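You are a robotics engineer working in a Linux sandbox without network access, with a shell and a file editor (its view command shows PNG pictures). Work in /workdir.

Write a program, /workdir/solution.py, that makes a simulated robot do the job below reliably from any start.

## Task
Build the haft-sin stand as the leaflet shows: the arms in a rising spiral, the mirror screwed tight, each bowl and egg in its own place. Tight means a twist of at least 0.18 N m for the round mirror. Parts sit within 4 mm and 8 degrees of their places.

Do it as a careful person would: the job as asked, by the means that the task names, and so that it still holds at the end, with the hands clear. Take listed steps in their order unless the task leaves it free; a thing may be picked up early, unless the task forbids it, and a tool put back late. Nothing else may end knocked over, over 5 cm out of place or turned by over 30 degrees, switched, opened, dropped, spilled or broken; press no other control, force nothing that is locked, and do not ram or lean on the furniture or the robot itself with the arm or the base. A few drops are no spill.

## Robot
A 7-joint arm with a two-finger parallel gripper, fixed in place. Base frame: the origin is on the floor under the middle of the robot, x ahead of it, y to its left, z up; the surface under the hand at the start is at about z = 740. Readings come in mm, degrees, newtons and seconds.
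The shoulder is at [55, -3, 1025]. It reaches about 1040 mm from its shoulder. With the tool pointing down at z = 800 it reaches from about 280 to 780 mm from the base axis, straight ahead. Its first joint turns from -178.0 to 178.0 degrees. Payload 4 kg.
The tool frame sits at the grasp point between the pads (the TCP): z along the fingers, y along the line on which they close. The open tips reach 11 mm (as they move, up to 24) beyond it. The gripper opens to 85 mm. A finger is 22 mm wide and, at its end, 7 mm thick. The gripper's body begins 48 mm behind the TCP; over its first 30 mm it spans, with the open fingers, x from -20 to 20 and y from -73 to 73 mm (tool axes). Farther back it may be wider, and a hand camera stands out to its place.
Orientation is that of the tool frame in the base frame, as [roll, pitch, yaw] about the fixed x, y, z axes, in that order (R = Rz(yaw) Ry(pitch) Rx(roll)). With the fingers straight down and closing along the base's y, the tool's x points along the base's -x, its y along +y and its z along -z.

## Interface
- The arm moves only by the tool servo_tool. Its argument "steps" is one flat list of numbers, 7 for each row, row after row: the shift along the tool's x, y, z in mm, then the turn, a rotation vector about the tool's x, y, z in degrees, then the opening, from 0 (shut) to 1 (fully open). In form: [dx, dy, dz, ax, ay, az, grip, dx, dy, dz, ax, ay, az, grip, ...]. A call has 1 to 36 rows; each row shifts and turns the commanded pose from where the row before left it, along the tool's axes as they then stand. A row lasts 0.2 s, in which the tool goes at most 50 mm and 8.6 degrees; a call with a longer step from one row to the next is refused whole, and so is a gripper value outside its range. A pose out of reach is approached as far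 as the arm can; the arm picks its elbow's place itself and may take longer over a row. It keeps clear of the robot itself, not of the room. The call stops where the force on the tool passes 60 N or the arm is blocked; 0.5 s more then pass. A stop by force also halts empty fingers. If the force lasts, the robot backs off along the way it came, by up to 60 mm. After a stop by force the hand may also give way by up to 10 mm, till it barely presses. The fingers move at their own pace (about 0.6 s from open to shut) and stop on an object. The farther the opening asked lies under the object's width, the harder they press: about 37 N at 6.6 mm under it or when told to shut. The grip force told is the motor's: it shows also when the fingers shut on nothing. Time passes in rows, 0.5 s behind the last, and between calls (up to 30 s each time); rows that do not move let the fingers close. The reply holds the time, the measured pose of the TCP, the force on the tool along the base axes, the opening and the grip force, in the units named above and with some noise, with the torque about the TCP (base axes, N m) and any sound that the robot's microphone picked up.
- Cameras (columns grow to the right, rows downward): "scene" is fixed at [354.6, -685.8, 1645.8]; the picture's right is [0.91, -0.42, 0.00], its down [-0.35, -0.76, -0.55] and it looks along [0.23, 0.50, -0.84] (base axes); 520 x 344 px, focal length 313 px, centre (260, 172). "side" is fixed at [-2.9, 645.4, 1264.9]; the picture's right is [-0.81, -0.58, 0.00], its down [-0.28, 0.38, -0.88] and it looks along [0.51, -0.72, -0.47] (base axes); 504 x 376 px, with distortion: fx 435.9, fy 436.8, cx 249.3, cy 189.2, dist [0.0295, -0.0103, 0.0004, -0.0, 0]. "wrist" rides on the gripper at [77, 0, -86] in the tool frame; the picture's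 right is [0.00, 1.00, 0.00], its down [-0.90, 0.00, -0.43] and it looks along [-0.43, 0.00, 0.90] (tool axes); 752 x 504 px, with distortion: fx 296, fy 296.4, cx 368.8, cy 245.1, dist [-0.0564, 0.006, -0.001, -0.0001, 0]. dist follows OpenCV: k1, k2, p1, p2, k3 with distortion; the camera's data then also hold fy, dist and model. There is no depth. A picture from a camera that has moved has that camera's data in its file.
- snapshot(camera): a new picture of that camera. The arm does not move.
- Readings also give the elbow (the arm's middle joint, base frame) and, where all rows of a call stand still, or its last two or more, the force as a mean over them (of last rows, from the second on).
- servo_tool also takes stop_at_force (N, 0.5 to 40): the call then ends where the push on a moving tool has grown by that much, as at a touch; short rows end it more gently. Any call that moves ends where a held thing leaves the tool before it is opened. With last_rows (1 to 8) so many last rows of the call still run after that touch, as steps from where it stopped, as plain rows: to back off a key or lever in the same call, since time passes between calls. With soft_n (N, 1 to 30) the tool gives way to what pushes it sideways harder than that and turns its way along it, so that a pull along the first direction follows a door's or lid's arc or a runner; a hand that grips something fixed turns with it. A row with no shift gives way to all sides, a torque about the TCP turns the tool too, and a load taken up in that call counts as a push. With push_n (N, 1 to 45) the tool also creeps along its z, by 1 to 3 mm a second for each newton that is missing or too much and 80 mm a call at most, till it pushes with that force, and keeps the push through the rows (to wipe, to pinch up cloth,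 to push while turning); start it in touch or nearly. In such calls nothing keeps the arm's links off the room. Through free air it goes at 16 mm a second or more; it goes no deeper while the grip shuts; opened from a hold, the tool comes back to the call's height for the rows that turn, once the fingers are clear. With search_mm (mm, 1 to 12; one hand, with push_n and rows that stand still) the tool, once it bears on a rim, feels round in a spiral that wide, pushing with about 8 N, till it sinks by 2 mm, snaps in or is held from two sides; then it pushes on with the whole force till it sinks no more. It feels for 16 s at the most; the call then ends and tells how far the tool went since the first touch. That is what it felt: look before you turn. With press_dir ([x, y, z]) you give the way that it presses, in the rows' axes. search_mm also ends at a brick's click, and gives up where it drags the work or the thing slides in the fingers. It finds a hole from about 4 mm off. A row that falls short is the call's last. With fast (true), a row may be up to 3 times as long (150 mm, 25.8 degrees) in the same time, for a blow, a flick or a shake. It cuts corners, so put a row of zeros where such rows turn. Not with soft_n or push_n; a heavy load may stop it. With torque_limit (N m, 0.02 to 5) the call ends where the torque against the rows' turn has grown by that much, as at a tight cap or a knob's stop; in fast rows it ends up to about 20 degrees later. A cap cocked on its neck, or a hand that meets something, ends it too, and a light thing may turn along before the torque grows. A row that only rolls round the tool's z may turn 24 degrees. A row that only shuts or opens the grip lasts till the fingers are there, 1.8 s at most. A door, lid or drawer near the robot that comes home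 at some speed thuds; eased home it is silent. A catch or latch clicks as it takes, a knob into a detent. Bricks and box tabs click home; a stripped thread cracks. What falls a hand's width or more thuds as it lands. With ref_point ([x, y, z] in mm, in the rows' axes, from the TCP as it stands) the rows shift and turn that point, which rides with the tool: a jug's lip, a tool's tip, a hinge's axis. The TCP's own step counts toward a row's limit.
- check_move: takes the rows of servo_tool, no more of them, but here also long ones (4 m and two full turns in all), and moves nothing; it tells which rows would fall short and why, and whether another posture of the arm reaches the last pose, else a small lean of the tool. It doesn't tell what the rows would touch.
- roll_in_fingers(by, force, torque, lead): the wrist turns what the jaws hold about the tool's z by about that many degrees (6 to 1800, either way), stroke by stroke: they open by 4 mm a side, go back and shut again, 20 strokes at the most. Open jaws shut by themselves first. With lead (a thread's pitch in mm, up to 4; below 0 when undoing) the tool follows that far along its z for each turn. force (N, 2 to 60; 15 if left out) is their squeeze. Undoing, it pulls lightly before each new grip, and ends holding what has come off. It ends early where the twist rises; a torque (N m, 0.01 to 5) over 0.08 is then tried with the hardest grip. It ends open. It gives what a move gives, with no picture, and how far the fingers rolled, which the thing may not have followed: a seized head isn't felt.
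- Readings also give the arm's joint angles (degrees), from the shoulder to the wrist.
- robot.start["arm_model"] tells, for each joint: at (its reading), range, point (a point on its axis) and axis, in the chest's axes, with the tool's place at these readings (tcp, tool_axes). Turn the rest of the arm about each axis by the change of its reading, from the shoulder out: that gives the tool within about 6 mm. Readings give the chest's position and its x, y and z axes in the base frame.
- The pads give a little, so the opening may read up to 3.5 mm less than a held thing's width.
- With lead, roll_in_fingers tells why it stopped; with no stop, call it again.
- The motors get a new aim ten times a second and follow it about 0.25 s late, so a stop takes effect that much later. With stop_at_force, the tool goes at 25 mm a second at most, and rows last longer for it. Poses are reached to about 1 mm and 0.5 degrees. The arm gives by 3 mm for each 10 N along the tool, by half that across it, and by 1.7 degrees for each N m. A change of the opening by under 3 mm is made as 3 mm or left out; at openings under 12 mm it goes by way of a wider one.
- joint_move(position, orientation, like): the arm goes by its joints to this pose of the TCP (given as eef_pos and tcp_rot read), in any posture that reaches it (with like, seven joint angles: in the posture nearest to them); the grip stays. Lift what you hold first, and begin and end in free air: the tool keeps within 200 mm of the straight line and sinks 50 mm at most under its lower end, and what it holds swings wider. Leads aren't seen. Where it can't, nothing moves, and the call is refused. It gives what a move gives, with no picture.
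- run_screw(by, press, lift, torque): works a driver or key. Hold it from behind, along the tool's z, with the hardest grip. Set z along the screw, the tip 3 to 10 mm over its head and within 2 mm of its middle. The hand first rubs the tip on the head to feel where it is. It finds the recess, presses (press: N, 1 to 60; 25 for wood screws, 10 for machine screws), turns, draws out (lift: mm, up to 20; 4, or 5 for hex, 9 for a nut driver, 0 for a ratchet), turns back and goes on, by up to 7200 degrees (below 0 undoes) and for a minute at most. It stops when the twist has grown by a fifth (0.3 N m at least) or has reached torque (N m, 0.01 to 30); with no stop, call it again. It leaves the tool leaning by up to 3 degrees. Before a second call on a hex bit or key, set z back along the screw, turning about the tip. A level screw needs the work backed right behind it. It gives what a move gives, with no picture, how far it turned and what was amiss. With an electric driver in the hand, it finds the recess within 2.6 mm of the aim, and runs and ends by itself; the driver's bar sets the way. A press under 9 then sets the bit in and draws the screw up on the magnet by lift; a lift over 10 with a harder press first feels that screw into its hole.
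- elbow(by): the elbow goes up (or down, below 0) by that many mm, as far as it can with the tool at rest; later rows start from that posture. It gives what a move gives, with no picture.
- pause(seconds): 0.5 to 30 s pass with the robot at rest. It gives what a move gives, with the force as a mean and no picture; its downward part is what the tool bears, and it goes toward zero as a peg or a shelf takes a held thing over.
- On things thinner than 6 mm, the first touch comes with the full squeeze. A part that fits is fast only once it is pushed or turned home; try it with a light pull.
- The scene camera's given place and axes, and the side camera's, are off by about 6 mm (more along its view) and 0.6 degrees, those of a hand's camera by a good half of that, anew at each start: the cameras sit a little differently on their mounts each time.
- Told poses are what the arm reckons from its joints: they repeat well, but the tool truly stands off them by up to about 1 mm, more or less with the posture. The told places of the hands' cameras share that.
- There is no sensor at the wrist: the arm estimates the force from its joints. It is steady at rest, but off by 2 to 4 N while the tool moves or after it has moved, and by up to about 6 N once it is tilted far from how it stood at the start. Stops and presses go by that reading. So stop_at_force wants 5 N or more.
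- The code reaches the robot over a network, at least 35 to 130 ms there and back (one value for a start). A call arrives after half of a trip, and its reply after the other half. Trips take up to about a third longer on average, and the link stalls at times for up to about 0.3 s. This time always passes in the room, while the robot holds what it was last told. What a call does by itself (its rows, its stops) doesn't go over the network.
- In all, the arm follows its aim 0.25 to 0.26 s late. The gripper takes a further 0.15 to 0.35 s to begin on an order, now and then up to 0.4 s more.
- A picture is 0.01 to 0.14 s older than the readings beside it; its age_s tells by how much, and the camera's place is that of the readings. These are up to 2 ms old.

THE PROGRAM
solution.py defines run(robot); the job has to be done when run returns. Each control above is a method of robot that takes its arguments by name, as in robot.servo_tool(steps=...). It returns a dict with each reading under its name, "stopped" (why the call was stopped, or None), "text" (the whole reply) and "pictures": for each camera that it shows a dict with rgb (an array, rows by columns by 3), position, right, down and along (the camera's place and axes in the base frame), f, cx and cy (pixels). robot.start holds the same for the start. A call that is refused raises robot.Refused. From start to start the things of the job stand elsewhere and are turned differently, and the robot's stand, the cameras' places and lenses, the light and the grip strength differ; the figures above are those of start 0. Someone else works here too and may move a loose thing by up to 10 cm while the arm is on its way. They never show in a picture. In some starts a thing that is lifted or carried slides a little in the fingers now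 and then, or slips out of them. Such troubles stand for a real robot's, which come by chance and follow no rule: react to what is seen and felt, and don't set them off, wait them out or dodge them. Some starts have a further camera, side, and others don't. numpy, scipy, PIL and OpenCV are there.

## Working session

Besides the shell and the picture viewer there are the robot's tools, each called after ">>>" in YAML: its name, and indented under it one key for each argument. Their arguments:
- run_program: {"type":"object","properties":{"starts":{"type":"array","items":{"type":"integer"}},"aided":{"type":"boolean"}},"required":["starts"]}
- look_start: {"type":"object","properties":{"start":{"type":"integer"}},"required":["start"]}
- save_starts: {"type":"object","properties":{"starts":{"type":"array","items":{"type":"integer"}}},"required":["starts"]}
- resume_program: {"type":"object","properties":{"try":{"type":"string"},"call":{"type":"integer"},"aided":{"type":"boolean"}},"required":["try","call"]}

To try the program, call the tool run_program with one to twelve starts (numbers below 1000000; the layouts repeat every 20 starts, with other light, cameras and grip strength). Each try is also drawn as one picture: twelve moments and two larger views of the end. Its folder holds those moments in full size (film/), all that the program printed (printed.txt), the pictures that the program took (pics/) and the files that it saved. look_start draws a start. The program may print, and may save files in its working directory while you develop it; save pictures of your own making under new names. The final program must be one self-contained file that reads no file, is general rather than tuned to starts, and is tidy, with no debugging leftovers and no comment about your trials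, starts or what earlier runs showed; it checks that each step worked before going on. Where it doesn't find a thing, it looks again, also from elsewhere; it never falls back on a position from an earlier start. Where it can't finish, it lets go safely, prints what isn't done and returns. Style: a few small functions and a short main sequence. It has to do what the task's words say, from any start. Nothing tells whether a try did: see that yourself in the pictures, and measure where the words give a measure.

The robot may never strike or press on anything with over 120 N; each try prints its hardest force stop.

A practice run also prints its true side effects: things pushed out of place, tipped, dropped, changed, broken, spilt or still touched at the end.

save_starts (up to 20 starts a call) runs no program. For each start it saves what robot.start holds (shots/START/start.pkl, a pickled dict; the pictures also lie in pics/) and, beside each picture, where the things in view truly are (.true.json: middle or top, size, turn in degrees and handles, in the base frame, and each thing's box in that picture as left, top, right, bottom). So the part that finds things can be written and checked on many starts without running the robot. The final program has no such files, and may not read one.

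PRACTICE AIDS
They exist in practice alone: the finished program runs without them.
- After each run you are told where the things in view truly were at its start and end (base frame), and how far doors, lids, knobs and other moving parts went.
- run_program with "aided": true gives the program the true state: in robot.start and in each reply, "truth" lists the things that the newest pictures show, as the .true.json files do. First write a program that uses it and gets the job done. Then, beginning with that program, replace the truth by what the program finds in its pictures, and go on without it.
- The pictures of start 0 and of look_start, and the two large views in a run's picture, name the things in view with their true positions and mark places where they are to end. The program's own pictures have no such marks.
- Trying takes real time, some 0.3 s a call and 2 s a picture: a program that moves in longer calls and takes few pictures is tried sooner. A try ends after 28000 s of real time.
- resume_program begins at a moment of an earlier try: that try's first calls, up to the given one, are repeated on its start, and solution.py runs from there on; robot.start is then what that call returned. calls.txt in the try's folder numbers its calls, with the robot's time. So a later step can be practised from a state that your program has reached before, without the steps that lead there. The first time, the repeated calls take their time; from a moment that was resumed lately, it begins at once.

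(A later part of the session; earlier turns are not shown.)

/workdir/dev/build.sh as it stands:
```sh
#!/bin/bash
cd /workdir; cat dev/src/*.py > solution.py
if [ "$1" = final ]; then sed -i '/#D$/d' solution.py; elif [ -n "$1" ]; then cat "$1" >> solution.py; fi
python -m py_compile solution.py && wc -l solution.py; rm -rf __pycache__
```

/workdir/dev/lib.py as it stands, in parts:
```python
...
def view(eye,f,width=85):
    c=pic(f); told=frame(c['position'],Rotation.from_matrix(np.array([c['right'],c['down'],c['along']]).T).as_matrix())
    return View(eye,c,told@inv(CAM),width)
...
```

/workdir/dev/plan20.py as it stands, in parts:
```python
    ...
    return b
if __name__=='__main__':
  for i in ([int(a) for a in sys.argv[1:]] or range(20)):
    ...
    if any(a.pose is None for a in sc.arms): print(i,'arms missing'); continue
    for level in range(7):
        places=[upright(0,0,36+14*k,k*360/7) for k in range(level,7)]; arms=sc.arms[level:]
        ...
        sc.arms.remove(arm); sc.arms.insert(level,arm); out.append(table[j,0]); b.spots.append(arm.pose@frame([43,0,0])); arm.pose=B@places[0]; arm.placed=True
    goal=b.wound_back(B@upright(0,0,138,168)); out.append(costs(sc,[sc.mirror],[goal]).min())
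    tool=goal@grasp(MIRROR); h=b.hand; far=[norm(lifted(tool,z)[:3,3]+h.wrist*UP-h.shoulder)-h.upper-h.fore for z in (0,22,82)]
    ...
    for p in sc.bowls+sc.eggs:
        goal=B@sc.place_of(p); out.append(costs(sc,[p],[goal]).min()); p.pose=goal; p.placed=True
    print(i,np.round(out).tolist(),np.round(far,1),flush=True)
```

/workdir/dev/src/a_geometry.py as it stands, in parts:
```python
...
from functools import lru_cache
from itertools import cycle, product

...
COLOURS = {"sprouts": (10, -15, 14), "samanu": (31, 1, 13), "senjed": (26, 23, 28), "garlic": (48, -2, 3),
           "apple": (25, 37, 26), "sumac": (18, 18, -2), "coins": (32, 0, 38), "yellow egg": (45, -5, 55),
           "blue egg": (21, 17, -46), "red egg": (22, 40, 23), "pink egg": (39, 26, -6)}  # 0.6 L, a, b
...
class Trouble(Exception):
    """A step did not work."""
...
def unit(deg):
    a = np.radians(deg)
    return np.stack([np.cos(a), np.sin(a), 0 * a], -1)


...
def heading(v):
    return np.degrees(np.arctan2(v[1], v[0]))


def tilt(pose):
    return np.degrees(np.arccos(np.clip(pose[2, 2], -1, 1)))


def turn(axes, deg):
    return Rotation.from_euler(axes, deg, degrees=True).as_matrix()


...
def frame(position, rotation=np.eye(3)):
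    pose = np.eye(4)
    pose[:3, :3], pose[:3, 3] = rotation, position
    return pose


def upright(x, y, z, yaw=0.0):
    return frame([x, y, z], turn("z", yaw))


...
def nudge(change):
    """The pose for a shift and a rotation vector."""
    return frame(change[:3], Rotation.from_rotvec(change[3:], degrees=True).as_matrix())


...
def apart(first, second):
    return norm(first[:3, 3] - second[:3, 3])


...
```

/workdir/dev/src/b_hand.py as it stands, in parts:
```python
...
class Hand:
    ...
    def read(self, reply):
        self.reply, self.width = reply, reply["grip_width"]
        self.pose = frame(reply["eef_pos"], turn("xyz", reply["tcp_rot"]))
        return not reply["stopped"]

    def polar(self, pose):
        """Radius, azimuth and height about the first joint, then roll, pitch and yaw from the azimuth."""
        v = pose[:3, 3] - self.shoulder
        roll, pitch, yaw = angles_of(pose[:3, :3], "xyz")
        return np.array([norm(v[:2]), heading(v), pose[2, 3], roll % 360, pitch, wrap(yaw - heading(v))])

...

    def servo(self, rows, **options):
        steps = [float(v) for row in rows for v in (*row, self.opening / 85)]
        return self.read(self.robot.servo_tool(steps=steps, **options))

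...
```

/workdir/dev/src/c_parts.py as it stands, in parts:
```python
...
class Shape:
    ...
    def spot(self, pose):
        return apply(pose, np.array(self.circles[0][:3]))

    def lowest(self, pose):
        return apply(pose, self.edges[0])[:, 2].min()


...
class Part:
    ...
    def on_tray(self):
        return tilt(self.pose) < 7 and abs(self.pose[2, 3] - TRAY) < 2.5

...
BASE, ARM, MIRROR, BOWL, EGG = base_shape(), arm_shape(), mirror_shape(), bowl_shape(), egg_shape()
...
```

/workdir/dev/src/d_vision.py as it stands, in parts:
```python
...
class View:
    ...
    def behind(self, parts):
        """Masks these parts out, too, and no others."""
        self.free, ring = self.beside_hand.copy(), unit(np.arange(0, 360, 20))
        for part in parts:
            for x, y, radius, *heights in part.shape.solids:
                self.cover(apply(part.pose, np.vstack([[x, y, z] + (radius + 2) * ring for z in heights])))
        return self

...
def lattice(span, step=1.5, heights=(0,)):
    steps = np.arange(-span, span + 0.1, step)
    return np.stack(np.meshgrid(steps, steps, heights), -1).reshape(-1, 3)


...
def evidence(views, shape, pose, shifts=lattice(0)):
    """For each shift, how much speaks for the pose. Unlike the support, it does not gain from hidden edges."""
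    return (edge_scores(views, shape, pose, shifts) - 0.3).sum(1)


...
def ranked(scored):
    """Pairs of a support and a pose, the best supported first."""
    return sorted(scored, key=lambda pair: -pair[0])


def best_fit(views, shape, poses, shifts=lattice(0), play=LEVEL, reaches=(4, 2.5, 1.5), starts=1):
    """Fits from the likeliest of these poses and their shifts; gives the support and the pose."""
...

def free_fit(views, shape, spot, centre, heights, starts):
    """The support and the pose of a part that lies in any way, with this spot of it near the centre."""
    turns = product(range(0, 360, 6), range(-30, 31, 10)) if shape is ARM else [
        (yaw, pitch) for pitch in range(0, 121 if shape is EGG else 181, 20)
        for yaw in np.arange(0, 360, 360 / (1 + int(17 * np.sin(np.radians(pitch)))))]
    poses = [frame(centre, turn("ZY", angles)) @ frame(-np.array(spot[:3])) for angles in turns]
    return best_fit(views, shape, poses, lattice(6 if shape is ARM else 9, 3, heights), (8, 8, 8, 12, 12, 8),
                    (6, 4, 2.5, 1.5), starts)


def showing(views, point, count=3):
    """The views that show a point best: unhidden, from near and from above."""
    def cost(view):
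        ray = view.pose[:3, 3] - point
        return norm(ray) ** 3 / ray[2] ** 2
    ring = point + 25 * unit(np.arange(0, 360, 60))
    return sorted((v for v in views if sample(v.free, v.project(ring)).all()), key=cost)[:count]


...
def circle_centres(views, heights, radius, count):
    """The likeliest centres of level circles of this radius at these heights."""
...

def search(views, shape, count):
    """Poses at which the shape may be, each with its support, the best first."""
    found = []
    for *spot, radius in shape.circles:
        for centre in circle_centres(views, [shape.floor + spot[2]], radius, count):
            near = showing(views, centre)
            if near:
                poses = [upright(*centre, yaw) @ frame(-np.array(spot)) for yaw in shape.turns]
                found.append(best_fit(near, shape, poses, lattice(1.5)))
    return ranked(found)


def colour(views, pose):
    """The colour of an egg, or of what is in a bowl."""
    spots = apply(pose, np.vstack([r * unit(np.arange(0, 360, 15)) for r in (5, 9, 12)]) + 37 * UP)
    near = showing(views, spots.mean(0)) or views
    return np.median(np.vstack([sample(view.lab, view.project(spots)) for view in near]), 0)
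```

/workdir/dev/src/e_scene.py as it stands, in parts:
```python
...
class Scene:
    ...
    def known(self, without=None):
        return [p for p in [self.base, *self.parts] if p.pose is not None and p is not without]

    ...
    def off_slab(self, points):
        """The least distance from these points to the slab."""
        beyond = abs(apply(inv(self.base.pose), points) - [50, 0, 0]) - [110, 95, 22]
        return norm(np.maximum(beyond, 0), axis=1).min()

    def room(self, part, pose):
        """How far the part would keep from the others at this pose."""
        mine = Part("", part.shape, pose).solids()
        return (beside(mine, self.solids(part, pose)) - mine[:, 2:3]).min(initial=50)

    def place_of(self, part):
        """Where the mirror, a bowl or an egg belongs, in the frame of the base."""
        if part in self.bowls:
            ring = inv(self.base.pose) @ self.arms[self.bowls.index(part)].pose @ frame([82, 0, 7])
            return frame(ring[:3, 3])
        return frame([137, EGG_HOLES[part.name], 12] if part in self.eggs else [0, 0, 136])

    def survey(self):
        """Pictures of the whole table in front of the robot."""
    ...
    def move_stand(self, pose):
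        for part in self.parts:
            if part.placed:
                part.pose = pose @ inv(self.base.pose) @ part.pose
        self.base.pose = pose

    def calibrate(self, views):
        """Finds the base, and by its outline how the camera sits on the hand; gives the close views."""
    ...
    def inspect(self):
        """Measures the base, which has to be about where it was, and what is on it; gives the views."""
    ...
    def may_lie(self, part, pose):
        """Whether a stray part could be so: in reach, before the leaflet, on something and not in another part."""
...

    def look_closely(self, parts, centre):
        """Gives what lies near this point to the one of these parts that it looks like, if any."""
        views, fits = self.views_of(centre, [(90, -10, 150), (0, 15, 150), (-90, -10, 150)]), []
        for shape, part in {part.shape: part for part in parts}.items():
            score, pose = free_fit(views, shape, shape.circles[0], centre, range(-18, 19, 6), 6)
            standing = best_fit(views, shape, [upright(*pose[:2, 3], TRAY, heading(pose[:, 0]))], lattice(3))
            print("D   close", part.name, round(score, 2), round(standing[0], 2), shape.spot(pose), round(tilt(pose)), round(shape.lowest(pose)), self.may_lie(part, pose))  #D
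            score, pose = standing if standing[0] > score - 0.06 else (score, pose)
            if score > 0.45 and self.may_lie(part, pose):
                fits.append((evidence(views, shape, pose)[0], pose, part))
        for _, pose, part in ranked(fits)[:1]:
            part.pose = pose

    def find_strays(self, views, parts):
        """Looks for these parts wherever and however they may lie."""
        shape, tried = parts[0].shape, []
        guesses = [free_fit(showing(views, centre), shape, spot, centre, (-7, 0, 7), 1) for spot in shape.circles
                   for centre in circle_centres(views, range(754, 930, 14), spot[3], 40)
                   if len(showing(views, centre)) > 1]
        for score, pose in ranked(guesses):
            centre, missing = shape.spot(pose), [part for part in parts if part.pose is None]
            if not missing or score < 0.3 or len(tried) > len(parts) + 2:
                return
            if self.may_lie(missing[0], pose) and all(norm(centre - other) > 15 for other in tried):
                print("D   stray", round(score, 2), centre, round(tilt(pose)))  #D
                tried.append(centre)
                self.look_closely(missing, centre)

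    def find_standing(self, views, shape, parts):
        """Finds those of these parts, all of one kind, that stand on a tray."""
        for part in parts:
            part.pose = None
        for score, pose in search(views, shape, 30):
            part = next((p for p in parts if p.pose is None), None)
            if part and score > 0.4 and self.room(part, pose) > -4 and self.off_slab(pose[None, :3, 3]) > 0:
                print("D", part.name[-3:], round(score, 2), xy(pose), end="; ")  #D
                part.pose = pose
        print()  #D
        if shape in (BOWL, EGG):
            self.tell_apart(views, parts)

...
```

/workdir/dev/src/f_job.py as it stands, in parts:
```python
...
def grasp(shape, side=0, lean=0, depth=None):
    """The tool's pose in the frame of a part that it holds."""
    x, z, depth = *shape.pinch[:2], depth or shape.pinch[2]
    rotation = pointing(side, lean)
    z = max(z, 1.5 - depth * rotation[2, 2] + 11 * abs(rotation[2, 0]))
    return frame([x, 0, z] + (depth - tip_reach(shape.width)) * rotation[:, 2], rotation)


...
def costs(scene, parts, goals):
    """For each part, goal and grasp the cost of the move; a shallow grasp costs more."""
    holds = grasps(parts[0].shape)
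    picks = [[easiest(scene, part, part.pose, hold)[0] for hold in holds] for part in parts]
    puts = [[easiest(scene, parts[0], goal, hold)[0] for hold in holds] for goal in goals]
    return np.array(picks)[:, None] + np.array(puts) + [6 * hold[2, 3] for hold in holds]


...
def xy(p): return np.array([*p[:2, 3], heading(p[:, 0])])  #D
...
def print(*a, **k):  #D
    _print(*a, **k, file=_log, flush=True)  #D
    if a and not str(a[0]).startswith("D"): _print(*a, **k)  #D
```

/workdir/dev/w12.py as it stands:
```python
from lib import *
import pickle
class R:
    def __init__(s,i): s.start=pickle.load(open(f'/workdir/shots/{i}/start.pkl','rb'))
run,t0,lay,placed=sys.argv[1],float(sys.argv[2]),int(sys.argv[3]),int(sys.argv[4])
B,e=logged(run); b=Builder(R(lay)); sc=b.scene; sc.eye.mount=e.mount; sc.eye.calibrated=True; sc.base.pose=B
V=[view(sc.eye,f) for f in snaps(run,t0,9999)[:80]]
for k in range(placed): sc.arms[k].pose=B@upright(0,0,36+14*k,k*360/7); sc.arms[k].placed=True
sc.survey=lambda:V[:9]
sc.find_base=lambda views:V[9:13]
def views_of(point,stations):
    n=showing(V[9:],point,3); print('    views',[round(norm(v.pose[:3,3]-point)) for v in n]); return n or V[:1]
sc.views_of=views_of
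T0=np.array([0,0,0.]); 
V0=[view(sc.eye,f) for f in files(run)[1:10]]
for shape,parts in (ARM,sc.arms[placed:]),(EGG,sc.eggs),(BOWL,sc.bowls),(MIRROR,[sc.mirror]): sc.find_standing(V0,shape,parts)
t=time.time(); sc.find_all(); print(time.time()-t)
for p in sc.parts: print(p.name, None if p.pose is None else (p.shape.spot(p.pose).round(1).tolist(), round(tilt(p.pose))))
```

View /workdir/dev/a.png

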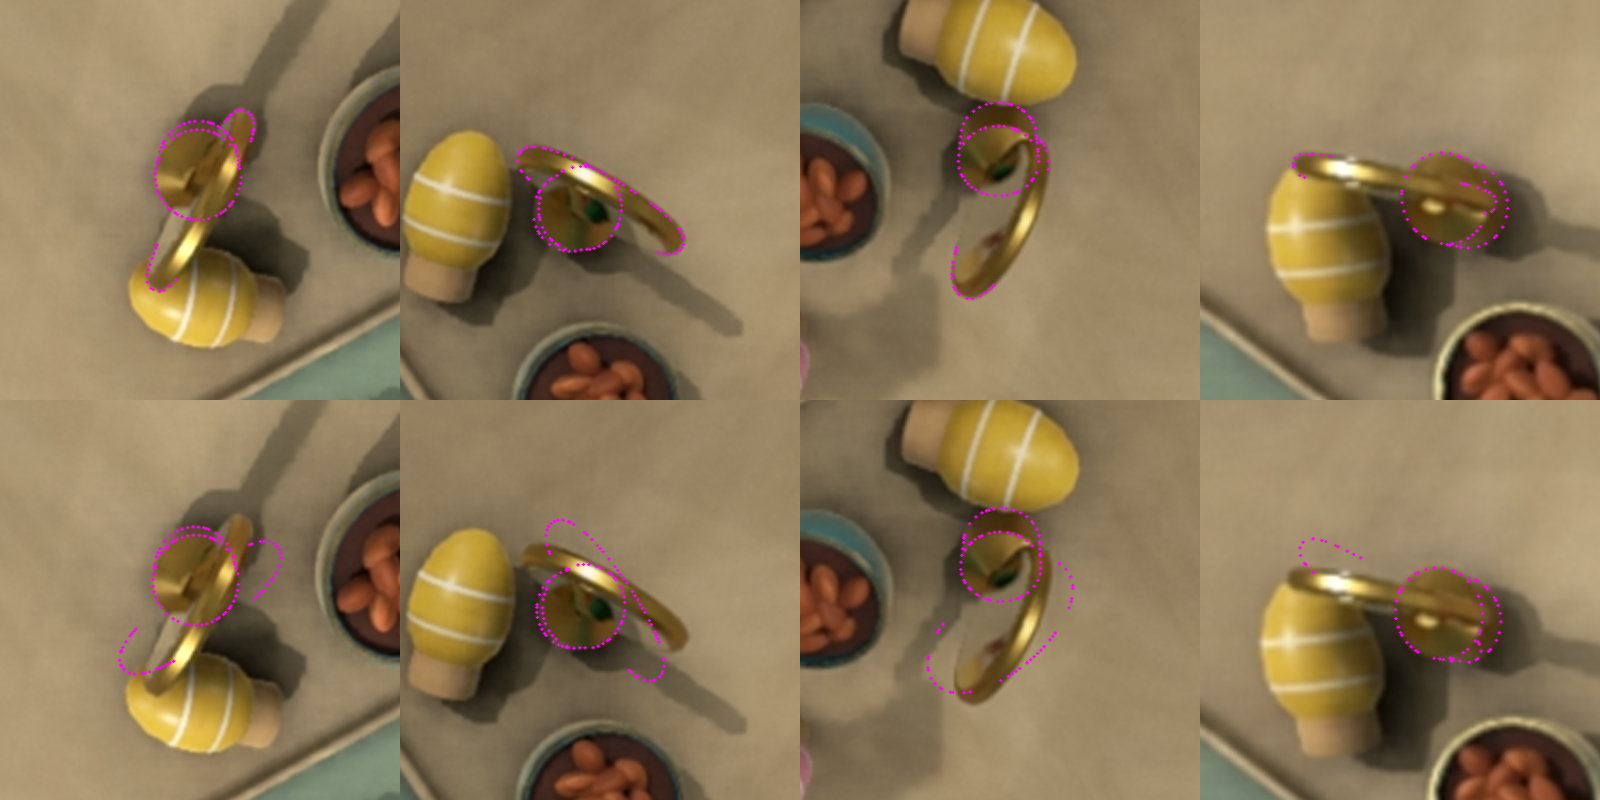

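```bash
cd /workdir/dev; pkill -f w12.py; cat o2.txt | tail -n +35; python - <<'E'
p='src/d_vision.py'; s=open(p).read()
a=s.index('def free_fit('); b=s.index('def showing(')
s=s[:a]+'''def standing_fit(views, shape, spot, centre, span):
    """The support and the pose of a part that stands on its floor, with this spot of it near the centre."""
    poses = [upright(*centre[:2], shape.floor, yaw) @ frame([-spot[0], -spot[1], 0]) for yaw in shape.turns]
    return best_fit(views, shape, poses, lattice(span))


def attitudes(shape):
    """The ways in which a part may have come to lie."""
    if shape is ARM:
        return [turn("ZY", angles) for angles in product(range(0, 360, 6), range(-30, 31, 10))]
    if shape is MIRROR:
        return [turn("ZX", angles) for angles in product(range(0, 360, 12), (0, 40, 70, 90, 105))]
    return [turn("ZX", [yaw, pitch]) for pitch in range(0, 121 if shape is EGG else 181, 20)
            for yaw in np.arange(0, 360, 360 / (1 + int(17 * np.sin(np.radians(pitch)))))]


def free_fit(views, shape, spot, centre, heights, starts):
    """The support and the pose of a part that lies in any way, with this spot of it near the centre."""
    poses = [frame(centre, rotation) @ frame(-np.array(spot[:3])) for rotation in attitudes(shape)]
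    return best_fit(views, shape, poses, lattice(6 if shape is ARM else 15, 3, heights), (8, 8, 8, 12, 12, 8),
                    (6, 4, 2.5, 1.5), starts)


'''+s[b:]
a=s.index('def search('); b=s.index('def colour(')
s=s[:a]+'''def search(views, shape, count):
    """Poses at which the shape may stand, each with its support, the best first."""
    return ranked(standing_fit(near, shape, spot, centre, 1.5) for spot in shape.circles
                  for centre in circle_centres(views, [shape.floor + spot[2]], spot[3], count)
                  if (near := showing(views, centre)))


def search_anywhere(views, shape):
    """Poses at which the shape may lie, at any height and in any way, the best first."""
    return ranked(free_fit(near, shape, spot, centre, (-7, 0, 7), 1) for spot in shape.circles
                  for centre in circle_centres(views, range(754, 930, 14), spot[3], 40)
                  if len(near := showing(views, centre)) > 1)


'''+s[b:]
open(p,'w').write(s)

p='src/e_scene.py'; s=open(p).read()
a=s.index('    def look_closely(')
s=s[:a]+'''    def look_closely(self, parts, centre):
        """Which of these parts is the likeliest to lie near this point: the support, the pose and the part."""
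        views, fits = self.views_of(centre, [(90, -10, 150), (0, 15, 150), (-90, -10, 150)]), [(0, 0, None, None)]
        for shape, part in {part.shape: part for part in parts}.items():
            score, pose = free_fit(views, shape, shape.circles[0], centre, range(-18, 19, 6), 6)
            standing = standing_fit(views, shape, shape.circles[0], centre, 9)
            print("D   close", part.name, round(score, 2), round(standing[0], 2), shape.spot(pose), round(tilt(pose)), round(shape.lowest(pose)), self.may_lie(part, pose))  #D
            score, pose = standing if standing[0] > score - 0.06 else (score, pose)
            if self.may_lie(part, pose):
                fits.append((evidence(views, shape, pose)[0], score, pose, part))
        return ranked(fits)[0][1:]

    def leads(self, views, part, hints):
        """The points at which a stray part may be, the likeliest first."""
        yield from hints
        tried = []
        for score, pose in search_anywhere(views, part.shape):
            centre = part.shape.spot(pose)
            if score > 0.3 and self.may_lie(part, pose) and all(norm(centre - other) > 15 for other in tried):
                print("D   lead", round(score, 2), centre, round(tilt(pose)))  #D
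                tried.append(centre)
                yield centre

    def find_stray(self, views, parts, hints):
        """Looks for one of these parts, wherever and however it may lie."""
        found = [(0.45, None, parts[0])]
        for centre in islice(self.leads(views, parts[0], hints), len(hints) + 4):
            found.append(self.look_closely(parts, centre))
            if found[-1][0] > 0.58:
                break
        _, pose, part = ranked(found)[0]
        part.pose = pose

    def tell_apart(self, views, parts):
        """Gives the bowls, or the eggs, the poses on the trays at which their colours are."""
        parts = [p for p in parts if p.name in COLOURS and (p.pose is None or p.on_tray())]
        poses = [p.pose for p in parts if p.pose is not None]
        if poses:
            misfit = [[norm(colour(views, pose) - COLOURS[p.name]) for pose in poses] for p in parts]
            chosen = dict(zip(*linear_sum_assignment(np.square(misfit))))
            for i, part in enumerate(parts):
                part.pose = poses[chosen[i]] if i in chosen else None
            print("D", *[f"{parts[i].name} {misfit[i][j]:.0f};" for i, j in chosen.items()])  #D

    def find_standing(self, views, shape, parts):
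        """Finds those of these parts, all of one kind, that stand on a tray."""
        for part in parts:
            part.pose = None
        for score, pose in search(views, shape, 30):
            part = next((p for p in parts if p.pose is None), None)
            if part and score > 0.4 and self.room(part, pose) > -4 and self.off_slab(pose[None, :3, 3]) > 0:
                print("D", part.name[-3:], round(score, 2), xy(pose), end="; ")  #D
                part.pose = pose
        print()  #D
        self.tell_apart(views, parts)

    def find_base(self, views):
        """Measures the base where it was, or else where the survey shows it; gives the close views."""
        if not self.eye.calibrated:
            return self.calibrate(views)
        try:
            return self.inspect()
        except Trouble:
            for _, pose in search(views, BASE, 20)[:1]:
                self.move_stand(pose)
            return self.inspect()

    def find_all(self):
        """Looks for the base and for all loose parts. One that has changed its place is looked at closely."""
        before, views = [part.pose for part in self.known()], self.survey()
        close = [view.behind([]) for view in self.find_base(views)]
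        for shape, kind in (ARM, self.arms), (EGG, self.eggs), (BOWL, self.bowls), (MIRROR, [self.mirror]):
            loose, hints = [part for part in kind if not part.placed], []
            if loose:
                self.find_standing(views, shape, loose)
            for part in loose:
                if before and part.pose is not None and min(apart(part.pose, old) for old in before) > 5:
                    hints.append(shape.spot(part.pose))
                    part.pose = None
            if missing := [part for part in loose if part.pose is None]:
                self.find_stray(views + close, missing, hints)
                self.tell_apart(views, loose)
'''
open(p,'w').write(s)
p='src/a_geometry.py'; s=open(p).read()
s=s.replace("import cycle, product","import cycle, islice, product"); open(p,'w').write(s)
E
./build.sh; OMP_NUM_THREADS=1 nohup python -u w12.py 034_start10 865 10 0 > o2.txt 2>&1 &
cd /workdir/dev; sed -i 's/^    for level in range(7):/    for level in range(7 if ARMS else 0):/; s/^if __name__/ARMS=0\nif __name__/' plan20.py; sed -i 's/^    goal=b.wound_back/    for k,a in enumerate(sc.arms): a.pose=B@upright(0,0,36+14*k,k*360\/7); a.placed=True\n    goal=b.wound_back/' plan20.py
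python - <<'E'
p='/workdir/dev/plan20.py'; s=open(p).read()
s=s.replace("goal=B@sc.place_of(p); out.append(costs(sc,[p],[goal]).min());","goal=B@sc.place_of(p); c=costs(sc,[p],[goal])[0,0]; out.append((c.min()-6*grasp(p.shape)[2,3])*(1 if c.argmin()<9 else -1));").replace("costs(sc,[sc.mirror],[goal]).min())","costs(sc,[sc.mirror],[goal]).min()-6*grasp(MIRROR)[2,3])")
open(p,'w').write(s)
E
time OMP_NUM_THREADS=1 timeout 560 python plan20.py 5 1 2 6 7 8 14 15 16 0 2>&1 | sed 's/\.0,/,/g'
```

```text
D   stray 0.78 [559.74  58.02 789.23] 13
    views [209, 230, 230]
D   close sprouts 0.76 0.78 [560.12  57.01 795.31] 5 761 True
D   close garlic 0.59 0.53 [561.09  58.13 797.22] 15 761 True
D   close apple 0.65 0.61 [560.33  57.03 794.93] 6 760 True
D   close coins 0.76 0.76 [560.23  56.94 795.44] 2 762 True
D   stray 0.76 [475.5  -30.76 787.79] 15
    views [193, 219, 223]
D   close sprouts 0.76 0.68 [476.13 -31.23 794.32] 3 760 True
D   close apple 0.7 0.63 [476.15 -31.23 794.95] 2 761 True
D   close coins 0.81 0.65 [476.21 -31.23 795.38] 1 762 True
D   stray 0.48 [573.67 135.65 771.19] 17
    views [232, 239, 247]
D   close sprouts 0.46 0.12 [572.08 133.51 762.27] 149 739 True
D   close coins 0.53 0.52 [574.76 135.8  774.26] 6 740 True
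1316 solution.py
5 [12, 8, 11, 11, 30, -58, 9, 2, 2, 19, 7, 5.0] [-8.8 -2.6 17.4]
1 [10, 10, 11, 11, 26, 32, 5, 1, 3, 19, 7, 5.0] [-53.  -46.4 -25.2]
2 [10, 8, 10, 11, 14, 9, 2, 1, 1, 18, 7, 5.0] [-86.4 -79.5 -57.3]
6 [9, 8, 11, 10, 16, 8, 4, 1, 2, 19, 7, 5.0] [-84.7 -77.7 -55.6]
7 [20, 7, 10, 10, 29, 16, 4, 1, 1, 18, 7, 5.0] [-64.2 -57.5 -36. ]
8 [11, 9, 11, 11, 30, 40, 7, 1, 3, 19, 7, 5.0] [-30.2 -23.8  -3.3]
14 [10, 9, 10, 11, 21, 22, 4, 1, 4, 20, 7, 5.0] [-66.  -59.3 -37.7]
real	9m20.013s
user	16m42.411s
sys	0m51.447s
```

```bash
cd /workdir/dev; python - <<'E'
p='src/e_scene.py'; s=open(p).read()
a=s.index('            score, pose = standing if standing[0]'); b=s.index('        return ranked(fits)[0][1:]')
s=s[:a]+'''            if standing[0] > score - 0.06 and self.may_lie(part, standing[1]):
                score, pose = standing
            if self.may_lie(part, pose):
                fits.append((evidence(views, shape, pose)[0], score, pose, part))
'''+s[b:]
open(p,'w').write(s)
p='src/b_hand.py'; s=open(p).read()
a=s.index('        v = pose[:3, 3] - self.shoulder\n        tips'); b=s.index('    def servo(')
s=s[:a]+'''        v, reach = pose[:3, 3] - self.shoulder, self.upper + self.fore - 2.5
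        for tip in np.arange(0, 50, 0.5):
            rotation = nudge(np.r_[0, 0, 0, tip * unit(heading(v) - 90)])[:3, :3] @ pose[:3, :3]
            if norm(v - self.wrist * rotation[:, 2]) < reach:
                return frame(pose[:3, 3], rotation)
        raise Trouble("a pose is out of reach")

'''+s[b:]
open(p,'w').write(s)
E
./build.sh; tail -n +6 o2.txt
```

```text
1317 solution.py
D ror 0.56 [ 407.81 -420.81   90.77]; 
D arm 0.75 [753.46 236.09 169.8 ]; D arm 0.72 [ 597.18  272.36 -177.72]; D arm 0.71 [338.44 389.01   2.2 ]; D arm 0.7 [ 592.34  398.76 -177.9 ]; D arm 0.7 [504.75 332.06   2.33]; D arm 0.68 [ 435.53  203.06 -177.99]; 
    views [239, 239, 240]
D   close an arm 0.8 0.64 [674.75 249.88 753.58] 0 739 True
D egg 0.77 [ 335.26 -334.1     0.  ]; 
D pink egg 8;
D   lead 0.86 [594.16 -86.87 783.61] 6
    views [252, 250, 253]
D   close red egg 0.86 0.53 [592.92 -83.45 791.07] 7 760 True
D pink egg 8;
D uts 0.83 [ 582.64 -364.11    0.  ]; D anu 0.69 [ 404.04 -278.07    0.  ]; D jed 0.51 [574.95 135.91   0.  ]; D lic 0.47 [651.5  129.81   0.  ]; D ple 0.43 [ 366.35 -154.99    0.  ]; 
D samanu 29; senjed 5; garlic 26; apple 6; sumac 6;
    views [231, 229, 235]
D   close sprouts 0.54 0.32 [652.71 134.54 761.58] 142 737 True
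D   close coins 0.58 0.45 [652.77 134.47 761.6 ] 142 745 True
D   close garlic 0.58 0.36 [652.73 134.64 762.22] 142 740 True
D   close apple 0.62 0.33 [653.42 138.46 766.02] 116 738 True
D senjed 5; sumac 6;
D ror 0.48 [ 465.36 -309.98   27.63]; 
    views [232, 247, 263]
D   close the mirror 0.58 0.54 [ 465.72 -309.72  763.65] 1 745 True
D   lead 0.49 [563.58  19.95 795.4 ] 88
    views [212, 226, 240]
D   close the mirror 0.4 0.17 [561.93  29.17 783.23] 95 769 True
D   lead 0.49 [504.87 303.86 766.97] 110
    views [307, 325, 357]
D   close the mirror 0.42 0.12 [507.04 312.99 761.05] 98 742 True
D   lead 0.49 [750.69 235.74 758.68] 37
    views [238, 256, 261]
D   close the mirror 0.45 0.37 [749.81 232.21 764.55] 39 742 True
D   lead 0.48 [ 465.35 -309.77  763.99] 1
    views [232, 247, 263]
D   close the mirror 0.58 0.55 [ 465.72 -309.72  763.61] 1 745 True
454.17705750465393
an arm None
an arm ([515.2, 269.1, 760.0], 0)
an arm ([420.4, 392.2, 760.0], 0)
an arm ([510.4, 395.8, 760.0], 0)
an arm ([586.7, 335.4, 760.0], 0)
an arm ([353.6, 200.2, 760.0], 0)
an arm ([674.7, 249.9, 753.6], 0)
the mirror ([465.8, -309.9, 764.0], 0)
sprouts None
samanu None
senjed ([404.0, -278.1, 779.0], 0)
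garlic None
apple ([653.4, 138.5, 766.0], 116)
sumac ([582.6, -364.1, 779.0], 0)
coins None
yellow egg None
blue egg None
red egg ([592.9, -83.5, 791.1], 7)
pink egg ([335.3, -334.1, 776.0], 0)
```

```bash
cd /workdir/dev; sed -i 's/if found\[-1\]\[0\] > 0.58:/if found[-1][0] > 0.55:/; s/found = \[(0.45, None, parts\[0\])\]/found = [(0.47, None, parts[0])]/' src/e_scene.py; ./build.sh
```

```text
1317 solution.py
```

>>> run_program:
  starts: [16,9,5]

```text
start 16: the program ran to its end; ended at 3281 s after 1663 calls; force stops 0; side effects: none; picture: runs/036_start16/film.png
truly, at the start (base frame, mm): marble base middle [442.0, 496.0, 814.0], turned -35.0 degrees; ring arm middle [92.0, 596.0, 753.0], turned -123.0 degrees; ring arm middle [144.0, 559.0, 753.0], turned 57.0 degrees; ring arm middle [198.0, 527.0, 753.0], turned -123.0 degrees; ring arm middle [37.0, 628.0, 753.0], turned 57.0 degrees; ring arm middle [127.0, 768.0, 753.0], turned -123.0 degrees; ring arm middle [179.0, 732.0, 753.0], turned 57.0 degrees; ring arm middle [234.0, 700.0, 753.0], turned -123.0 degrees; small bowl of garlic middle [748.0, 190.0, 776.0], turned -45.0 degrees; small bowl of wheat sprouts middle [624.0, 189.0, 774.0], turned -45.0 degrees; small bowl of samanu pudding middle [626.0, 312.0, 762.0], turned -45.0 degrees; small bowl of senjed berries middle [501.0, 188.0, 766.0], turned -45.0 degrees; small bowl of apple middle [685.0, 128.0, 776.0], turned -45.0 degrees; small bowl of sumac middle [687.0, 251.0, 766.0], turned -45.0 degrees; small bowl of coins middle [563.0, 250.0, 764.0], turned -45.0 degrees; red painted egg middle [533.0, 54.0, 773.0], turned -45.0 degrees
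truly, at the end (base frame, mm): marble base middle [441.0, 497.0, 814.0], turned -36.0 degrees; ring arm middle [427.0, 536.0, 867.0], turned -179.0 degrees; ring arm middle [443.0, 571.0, 853.0], turned 129.0 degrees; ring arm middle [482.0, 495.0, 797.0], turned -75.0 degrees; ring arm middle [479.0, 580.0, 839.0], turned 78.0 degrees; ring arm middle [445.0, 502.0, 783.0], turned -126.0 degrees; ring arm middle [509.0, 558.0, 825.0], turned 28.0 degrees; ring arm middle [511.0, 520.0, 811.0], turned -23.0 degrees; small bowl of garlic middle [543.0, 575.0, 853.0], turned -41.0 degrees; small bowl of wheat sprouts middle [422.0, 471.0, 809.0], turned -10.0 degrees; small bowl of samanu pudding middle [492.0, 459.0, 811.0], turned 39.0 degrees; small bowl of senjed berries middle [546.0, 505.0, 829.0], turned -91.0 degrees; small bowl of apple middle [487.0, 618.0, 867.0], turned -92.0 degrees; small bowl of sumac middle [419.0, 601.0, 871.0], turned -11.0 degrees; small bowl of coins middle [389.0, 537.0, 883.0], turned -91.0 degrees; red painted egg middle [533.0, 54.0, 773.0], turned -45.0 degrees
Trouble: sumac is not where it was
Trouble: blue egg does not sit in its place
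Trouble: the fingers do not get down to garlic
Trouble: an arm is not in its place
Trouble: an arm is not in its place

start 9: the program ran to its end; ended at 3969 s after 2105 calls; force stops 0; side effects: none; picture: runs/036_start9/film.png
truly, at the start (base frame, mm): marble base middle [540.0, 21.0, 814.0], turned -101.0 degrees; ring arm middle [397.0, 333.0, 753.0], turned 180.0 degrees; ring arm middle [395.0, 270.0, 753.0], turned 0.0 degrees; ring arm middle [397.0, 207.0, 753.0], turned 180.0 degrees; ring arm middle [395.0, 397.0, 753.0], turned 0.0 degrees; ring arm middle [561.0, 396.0, 753.0], turned 180.0 degrees; ring arm middle [559.0, 333.0, 753.0], turned 0.0 degrees; ring arm middle [561.0, 270.0, 753.0], turned 180.0 degrees; small bowl of garlic middle [585.0, -395.0, 776.0], turned -90.0 degrees; small bowl of wheat sprouts middle [497.0, -308.0, 774.0], turned -90.0 degrees; small bowl of samanu pudding middle [585.0, -222.0, 762.0], turned -90.0 degrees; small bowl of senjed berries middle [409.0, -222.0, 766.0], turned -90.0 degrees; small bowl of apple middle [497.0, -395.0, 776.0], turned -90.0 degrees; small bowl of sumac middle [585.0, -308.0, 766.0], turned -90.0 degrees; small bowl of coins middle [497.0, -222.0, 764.0], turned -90.0 degrees; red painted egg middle [337.0, -340.0, 773.0], turned -90.0 degrees
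truly, at the end (base frame, mm): marble base middle [540.0, 21.0, 814.0], turned -101.0 degrees; ring arm middle [591.0, -33.0, 811.0], turned -88.0 degrees; ring arm middle [624.0, -16.0, 825.0], turned -37.0 degrees; ring arm middle [608.0, 51.0, 853.0], turned 65.0 degrees; ring arm middle [546.0, 19.0, 783.0], turned 170.0 degrees; ring arm middle [557.0, -18.0, 797.0], turned -139.0 degrees; ring arm middle [632.0, 21.0, 839.0], turned 13.0 degrees; ring arm middle [569.0, 50.0, 867.0], turned 117.0 degrees; small bowl of garlic middle [654.0, -38.0, 853.0], turned -95.0 degrees; small bowl of wheat sprouts middle [508.0, 25.0, 809.0], turned -138.0 degrees; small bowl of samanu pudding middle [528.0, -42.0, 811.0], turned -71.0 degrees; small bowl of senjed berries middle [592.0, -71.0, 829.0], turned -132.0 degrees; small bowl of apple middle [669.0, 30.0, 867.0], turned -152.0 degrees; small bowl of sumac middle [625.0, 84.0, 871.0], turned 79.0 degrees; small bowl of coins middle [553.0, 84.0, 883.0], turned -81.0 degrees; red painted egg middle [468.0, 105.0, 779.0], turned -120.0 degrees
Trouble: a move was stopped (stopped in row 3: the held thing left the tool; the commanded pose is now the measured one)
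Trouble: the base is not where it was
Trouble: the base is not where it was
Trouble: the base is not where it was
Trouble: a pose is out of reach

start 5: the program ran to its end; ended at 2868 s after 1475 calls; force stops 0; side effects: none; picture: runs/036_start5/film.png
truly, at the start (base frame, mm): marble base middle [435.0, 533.0, 814.0], turned -51.0 degrees; ring arm middle [53.0, 645.0, 753.0], turned -139.0 degrees; ring arm middle [93.0, 596.0, 753.0], turned 41.0 degrees; ring arm middle [136.0, 549.0, 753.0], turned -139.0 degrees; ring arm middle [10.0, 692.0, 753.0], turned 41.0 degrees; ring arm middle [137.0, 800.0, 753.0], turned -139.0 degrees; ring arm middle [176.0, 751.0, 753.0], turned 41.0 degrees; ring arm middle [219.0, 704.0, 753.0], turned -139.0 degrees; small bowl of garlic middle [712.0, 247.0, 776.0], turned -49.0 degrees; small bowl of wheat sprouts middle [588.0, 254.0, 774.0], turned -49.0 degrees; small bowl of samanu pudding middle [598.0, 377.0, 762.0], turned -49.0 degrees; small bowl of senjed berries middle [465.0, 262.0, 766.0], turned -49.0 degrees; small bowl of apple middle [645.0, 189.0, 776.0], turned -49.0 degrees; small bowl of sumac middle [655.0, 312.0, 766.0], turned -49.0 degrees; small bowl of coins middle [532.0, 320.0, 764.0], turned -49.0 degrees; red painted egg middle [488.0, 126.0, 773.0], turned -49.0 degrees
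truly, at the end (base frame, mm): marble base middle [435.0, 533.0, 814.0], turned -51.0 degrees; ring arm middle [475.0, 521.0, 797.0], turned -89.0 degrees; ring arm middle [517.0, 574.0, 825.0], turned 13.0 degrees; ring arm middle [493.0, 603.0, 839.0], turned 63.0 degrees; ring arm middle [509.0, 537.0, 811.0], turned -38.0 degrees; ring arm middle [440.0, 537.0, 783.0], turned -141.0 degrees; ring arm middle [456.0, 604.0, 853.0], turned 114.0 degrees; ring arm middle [432.0, 575.0, 867.0], turned 166.0 degrees; small bowl of garlic middle [553.0, 582.0, 853.0], turned -51.0 degrees; small bowl of wheat sprouts middle [411.0, 512.0, 809.0], turned 40.0 degrees; small bowl of samanu pudding middle [475.0, 483.0, 811.0], turned -30.0 degrees; small bowl of senjed berries middle [539.0, 514.0, 829.0], turned -50.0 degrees; small bowl of apple middle [510.0, 638.0, 867.0], turned -10.0 degrees; small bowl of sumac middle [655.0, 312.0, 766.0], turned -49.0 degrees; small bowl of coins middle [532.0, 320.0, 764.0], turned -49.0 degrees; red painted egg middle [488.0, 126.0, 773.0], turned -49.0 degrees
Trouble: sumac is not where it was
Trouble: sumac is not where it was
Trouble: sumac is not where it was
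Trouble: sumac is not where it was
Trouble: sumac is not where it was
```

```bash
cd /workdir; echo == 16; sed -n '/pick the mirror/,$p' runs/036_start16/log.txt | grep -v "carry\|hover\|D   base" | cut -c1-220 | tail -n +8 | head -190
```

```text
== 16
D   lower 5.7 [-0.4 -0.3 -5.7 -0.1  0.  -0.1] [-1.2, -0.1, -3.0] True
D   search stopped in row 3: it sank and bears again, or is held from two sides; the commanded pose is now the measured one
D   lower -1.4 [-0.4  0.   1.4  0.1  0.5  0.3] [0.4, 2.0, 1.1] True
D 0.15 D 0.04 D 0.10 D 0.16 D 0.08 D 0.07 D   mirror 0.65 [-0.2 -0.4 -0.1] z, lag, facing [876.3   0.  -76.7]
D 0.23 D 0.12 D 0.19 D 0.11 D 0.13 D 0.06 D   mirror 0.62 [-0.1 -0.5 -0.2] z, lag, facing [876.   -0.4 -77. ]
D 0.17 D 0.13 D 0.08 D 0.01 D 0.03 D 0.14 D   mirror 0.67 [-0.1 -0.3 -0.7] z, lag, facing [876.   -0.7 -77.7]
D 0.10 D 0.09 D 0.10 D 0.06 D 0.15 D 0.12 D   mirror 0.66 [-0.1 -0.4 -0.4] z, lag, facing [875.4   1.7 -75. ]
D 0.12 D 0.16 D 0.11 D 0.05 D 0.16 D -0.03 D   mirror 0.65 [-0.2 -0.6 -0.1] z, lag, facing [874.6  -0.  -74.8]
D 0.09 D -0.04 D 0.01 D 0.11 D 0.11 D 0.23 D   mirror 0.65 [-0.  0. -0.] z, lag, facing [873.9  -2.  -76.5]
D 0.07 D 0.03 D -0.03 D 0.15 D 0.16 D 0.09 D   mirror 0.68 [ 0. -0. -0.] z, lag, facing [873.1   1.7 -74.7]
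D 0.13 D 0.07 D 0.08 D 0.06 D -0.01 D 0.15 D   mirror 0.67 [ 0.2  0.2 -0.1] z, lag, facing [872.3  -1.8 -76. ]
D 0.11 D 0.22 D 0.21 D 0.23 D 0.71 D   mirror 0.67 [-0.5 -0.2  0.8] z, lag, facing [872.3  31.3 -14.1]
D inspect 0.85 [ 0.9 -0.3 -0.4]
D   arm 0.67 [-0.5 -0.4  0.   0.   0.4  0.4]
D   arm 0.71 [-0.7 -0.6  0.   0.  -0.3  0.4]
D   arm 0.79 [-0.3  0.9  0.  -0.   0.  -0.7]
D   arm 0.77 [ 0.1  0.1  0.  -0.   0.2 -0.4]
D   arm 0.83 [ 0.   0.3  0.   0.   0.2 -1.5]
D   arm 0.85 [-0.3  0.1  0.  -0.   0.  -2. ]
D   arm 0.77 [-0.4 -0.1  0.  -0.   0.2 -1.9]
D   sits the mirror 0.64 [-0.2 -0.1 -3. ]
D pick sprouts 1.9 [ 593.   18.  781.  180.    6. -118.] 1551.2
D   locate 0.75 0.75 [-0.   0.6 -0. ]
D   locate 0.76 0.74 [-0. -0. -0.]
D   locate 0.75 0.72 [-0.  -0.2 -0. ]
D   grip 55.3 45.0 [ 0.4 -0.5  0.3 -0.   0.  -0.1]
D insert [ 594.   52.  817.  180.    6. -118.] 9.3
D   hold [0.77] [-2.5  0.3 -2.3  0. ] 55.3
D   lower -3.9 [ 0.5  0.   3.9  0.  -0.1  0. ] [-0.6, 0.0, 0.7] True
D   placed 0.5 [-0.5 -0.3  0.   0.   0.   0. ]
D pick samanu 4.6 [ 644.   29.  781.  180.   12. -129.] 1617.2
D   locate 0.57 0.57 [ 0.6  0.5 -0. ]
D   locate 0.6 0.62 [ 0.1 -0.1 -0. ]
D   locate 0.68 0.78 [ 0.   0.1 -0. ]
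D   grip 55.3 44.6 [-0.2 -0.  -0.3 -0.  -0.2 -0.2]
D insert [631.  47. 832. 180.  12. -63.] 13.5
D   hold [0.79] [ 0.5  0.7 -0.  -0. ] 55.3
D   lower -2.4 [ 0.7 -0.   2.3  0.2 -0.1 -0. ] [-0.5, -0.1, 0.8] True
D   placed 0.66 [ 0.9 -0.1  0.   0.   0.  -0. ]
D pick senjed 1.5 [ 478.   23.  781.  180.    0. -123.] 1684.6
D   locate 0.68 0.68 [-0.1  1.3 -0. ]
D   locate 0.67 0.64 [-0.2  0.  -0. ]
D   locate 0.67 0.66 [-0.   0.1 -0. ]
D   grip 54.7 44.6 [-0.3 -0.  -0.5 -0.  -0.   0.2]
D insert [701.  46. 846. 180.   0. 168.] 6.5
D   hold [0.72] [ 0.7 -0.4 -0.6  0. ] 54.7
D   lower -2.4 [-0.4  0.   2.4  0.2 -0.  -0.1] [-0.6, 0.1, 1.7] True
D   placed 0.57 [ 0.7 -0.7  0.   0.   0.   0. ]
D pick garlic 3.8 [ 711.   15.  781.  180.   12. -125.] 1774.4
D   locate 0.62 0.62 [-0.4  0.7  0. ]
D   locate 0.62 0.62 [-0.1  0.   0. ]
D   locate 0.62 0.6 [-0.1 -0.   0. ]
D   grip 55.9 44.4 [ 0.2 -0.3  0.  -0.1  0.3  0. ]
D insert [ 750.   50.  859.  180.   12. -156.] 22.0
D   hold [0.61] [-1.3 -0.1 -0.7  0. ] 55.9
D   lower -2.6 [ 0.4  0.6  2.5 -0.3  0.1  0.1] [-0.7, -0.4, 1.2] True
D   placed 0.6 [ 1.6 -0.2  0.   0.   0.  -0. ]
D pick apple 4.9 [ 635.   11.  787.  180.   12. -121.] 1865.0
D   locate 0.75 0.75 [-0.3  0.8  0. ]
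D   locate 0.74 0.72 [-0.3 -0.   0. ]
D   locate 0.75 0.75 [-0.2  0.   0. ]
D   grip 55.9 44.9 [ 0.4  0.  -0.7 -0.  -0.  -0.5]
D insert [748.  55. 879. 180.  12. 149.] 15.1
D   hold [0.69] [ 0.1  0.1 -0.8 -0. ] 55.9
D   lower 2.6 [-0.   0.3 -2.6  0.2  0.1 -0.1] [0.0, -0.5, -0.6] True
D   placed 0.64 [ 1.7 -0.6  0.   0.   0.  -0. ]
D pick sumac 5.7 [671.  22. 781. 180. -18.  18.] 1944.5
D   locate 0.3 0.3 [-3.1  0.2  0. ]
Trouble: sumac is not where it was
D time 1974.3 [683.8 248.7 866.6] 85.2
D inspect 0.83 [-0.  -0.4  0.3]
D   arm 0.83 [ 0.2  0.3  0.  -0.   0.3 -0.2]
D   arm 0.75 [ 0.1  0.2  0.  -0.   0.3 -0.1]
D   sits the mirror 0.64 [-0.3  0.  -3.1]
D   sits sprouts 0.75 [-1.4 -0.3 -0. ]
D   sits samanu 0.74 [ 0.1 -0.5 -3.2]
D   sits senjed 0.8 [-0.4  0.7 -3.3]
D   sits garlic 0.77 [-0.   0.3 -3.8]
D   sits apple 0.79 [-1.1 -0.4 -4.6]
D egg 0.89 [577.3   9.1   0. ]; D egg 0.85 [488.3  99.    0. ]; D egg 0.84 [443.7 144.    0. ]; D egg 0.83 [533.2  53.8   0. ]; 
D yellow egg 10; blue egg 10; red egg 7; pink egg 9;
D lic 0.82 [685.8 250.3   0. ]; D ple 0.71 [561.8 249.4   0. ]; 
D sumac 2; coins 7;
D   close garlic 0.69 0.71 [689.6 251.1 777.6] 8 743 True
D   close apple 0.7 0.65 [686.8 251.5 773.4] 6 739 True
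D   close sumac 0.83 0.81 [686.5 251.1 774.1] 2 741 True
D sumac 2; coins 7;
D pick sumac 0.0 [ 675.   22.  781.  180.    0. -162.] 2154.7
D   locate 0.7 0.7 [ 0.1 -0.8  0. ]
D   locate 0.7 0.69 [-0.  -0.1  0. ]
D   locate 0.75 0.77 [ 0.3 -0.1  0. ]
D   grip 55.6 44.1 [-0.3 -0.1  0.2 -0.   0.  -0. ]
D insert [ 699.   59.  888.  180.    0. -165.] 1.9
D   hold [0.74] [ 0.  -0.2 -0.  -0. ] 55.6
D   lower -2.2 [-0.1 -0.2  2.2  0.2 -0.2 -0.4] [-0.5, -0.7, -0.8] True
D   placed 0.6 [0.3 0.4 0.  0.  0.  0. ]
D pick coins 1.4 [ 560.   26.  781.  180.    0. -126.] 2242.2
D   locate 0.61 0.61 [-1.2  1.1 -0. ]
D   locate 0.62 0.62 [ 0.1  0.  -0. ]
D   locate 0.64 0.65 [ 0.1 -0.  -0. ]
D   grip 54.7 44.5 [-0.4 -0.2  0.5 -0.1  0.3  0.3]
D insert [628.  58. 901. 180.   0. 156.] 0.0
D   hold [0.75] [ 1.  -0.6  0.8 -0. ] 54.7
D   lower -1.4 [ 0.   0.5  1.4  0.  -0.   0.1] [-1.4, -0.4, 0.1] True
D   placed 0.59 [ 0.5 -0.9  0.   0.   0.  -0. ]
D pick yellow egg 1.3 [ 410.   21.  785.  180.    0. -121.] 2323.7
D   locate 0.82 0.82 [ 0.4  0.1 -0. ]
D   locate 0.82 0.78 [ 0.1 -0.1 -0. ]
D   locate 0.8 0.76 [ 0.2 -0.  -0. ]
D   grip 34.0 44.7 [-0.  -0.   0.1 -0.1 -0.1  0.2]
D insert [539.  55. 791. 180.   0. 149.] 0.0
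D   hold [0.69] [ 1.2 -0.8  0.8  0. ] 34.0
D   lower 0.8 [ 0.5  0.3 -0.8 -0.1  0.1 -0.1] [0.1, -0.6, -0.4] True
D   placed 0.86 [-0.6  0.7  0.   0.   0.   0. ]
D pick blue egg 5.5 [517.   1. 785. 180. -18.  79.] 2420.5
D   locate 0.9 0.9 [ 0.7  0.4 -0. ]
D   locate 0.93 0.91 [-0.1 -0.  -0. ]
D   locate 0.94 0.91 [-0.3 -0.  -0. ]
D   grip 34.0 44.0 [-0.5  0.1 -0.2 -0.1  0.1  0. ]
D insert [539.  49. 791. 180. -18.  64.] 10.6
D   hold [0.81] [ -5.8  -0.9 -12.2   0. ] 34.0
D   lower -2.4 [-1.2 -0.3  2.1 -0.  -0.2  0.1] [0.1, 0.4, -0.1] True
D   placed 0.05 [ 1.3  0.4  0.   0.   0.  -0. ]
Trouble: blue egg does not sit in its place
D time 2500.6 [406.7 414.5 860.2] 44.0
D inspect 0.71 [-0.  -0.2 -0. ]
D   arm 0.45 [  4.6   0.5   0.    0.  -11.4  -1. ]
D   arm 0.31 [ 1.5 -0.1  0.  -0.   1.7  0.2]
D   sits the mirror 0.65 [-0. -0. -3.]
D   sits sprouts 0.71 [-1.8 -0.4  3.6]
D   sits samanu 0.75 [ 0.  -0.5 -4. ]
D   sits senjed 0.79 [-0.3  0.6 -3.3]
D   sits sumac 0.79 [-0.6 -0.6 -2.6]
D   sits coins 0.74 [-0.5 -0.9 -3.1]
D   sits yellow egg 0.84 [ 0.   0.6 -2.7]
D   sits blue egg 0.32 [  5.8  -0.5 -12.6]
D egg 0.81 [533.1  53.3   0. ]; D egg 0.79 [488.1  98.7   0. ]; 
D red egg 3; pink egg 3;
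D   lead 0.73 [414.5 387.1 778.6] 82
D   close blue egg 0.76 0.61 [414.7 387.  779.2] 77 761 True
D red egg 3; pink egg 3;
D uts 0.53 [567.1 654.4   0. ]; 
D samanu 9;
D   close sprouts 0.12 0.07 [585.6 638.9 760.9] 113 734 False
D   close samanu 0.18 0.06 [573.1 635.1 757.5] 91 730 False
D   close garlic 0.17 0.03 [583.9 640.7 772.8] 106 746 False
D   close apple 0.12 0.05 [561.9 664.9 793. ] 161 761 False
D   lead 0.78 [492.4 458.7 814.2] 4
D   close sprouts 0.7 0.32 [492.1 458.4 822.6] 7 788 True
D   close samanu 0.73 0.26 [492.  458.7 827.9] 2 794 True
D   close garlic 0.65 0.21 [489.1 458.3 822. ] 19 786 True
D   close apple 0.62 0.26 [491.5 460.3 822.4] 11 787 True
D pick garlic 6.6 [ 625.   47.  831.  197.    7. -147.] 2853.7
D   locate 0.44 0.44 [ 0.7 -1.7 -0. ]
D   locate 0.43 0.43 [ 0.  -0.6 -0. ]
D   locate 0.44 0.44 [-1.1  0.4 -0. ]
Trouble: the fingers do not get down to garlic
D time 2910.8 [490.7 459.6 840.8] 66.5
D inspect 0.78 [0.2 0.1 0. ]
D   arm 0.35 [ 1.7  0.8 -0.   0.  -8.8 -1.5]
D   arm 0.28 [-2.   0.6  0.  -0.   1.2 -0.4]
D inspect 0.77 [-0.4  0.  -0.1]
D   arm 0.39 [  6.5   0.5   0.    0.  -13.5  -0.8]
D   arm 0.27 [-1.6  0.8  0.  -0.   2.6 -0.6]
Trouble: an arm is not in its place
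D time 3100.3 [ 401.2  551.2 1021.5] 85.2
D inspect 0.78 [-0.2  0.1  0. ]
D   arm 0.38 [ 4.9 -0.1  0.   0.  -7.5 -0.4]
D   arm 0.28 [-3.4  1.4  0.  -0.  -0.3 -1.8]
D inspect 0.78 [-0.3  0.2 -0.1]
D   arm 0.38 [ 0.9 -0.3  0.   0.  -1.7  0.7]
D   arm 0.28 [-3.5  1.1  0.   0.  -0.8 -1.4]
Trouble: an arm is not in its place
D time 3280.7 [ 401.4  551.8 1021.8] 85.2
```

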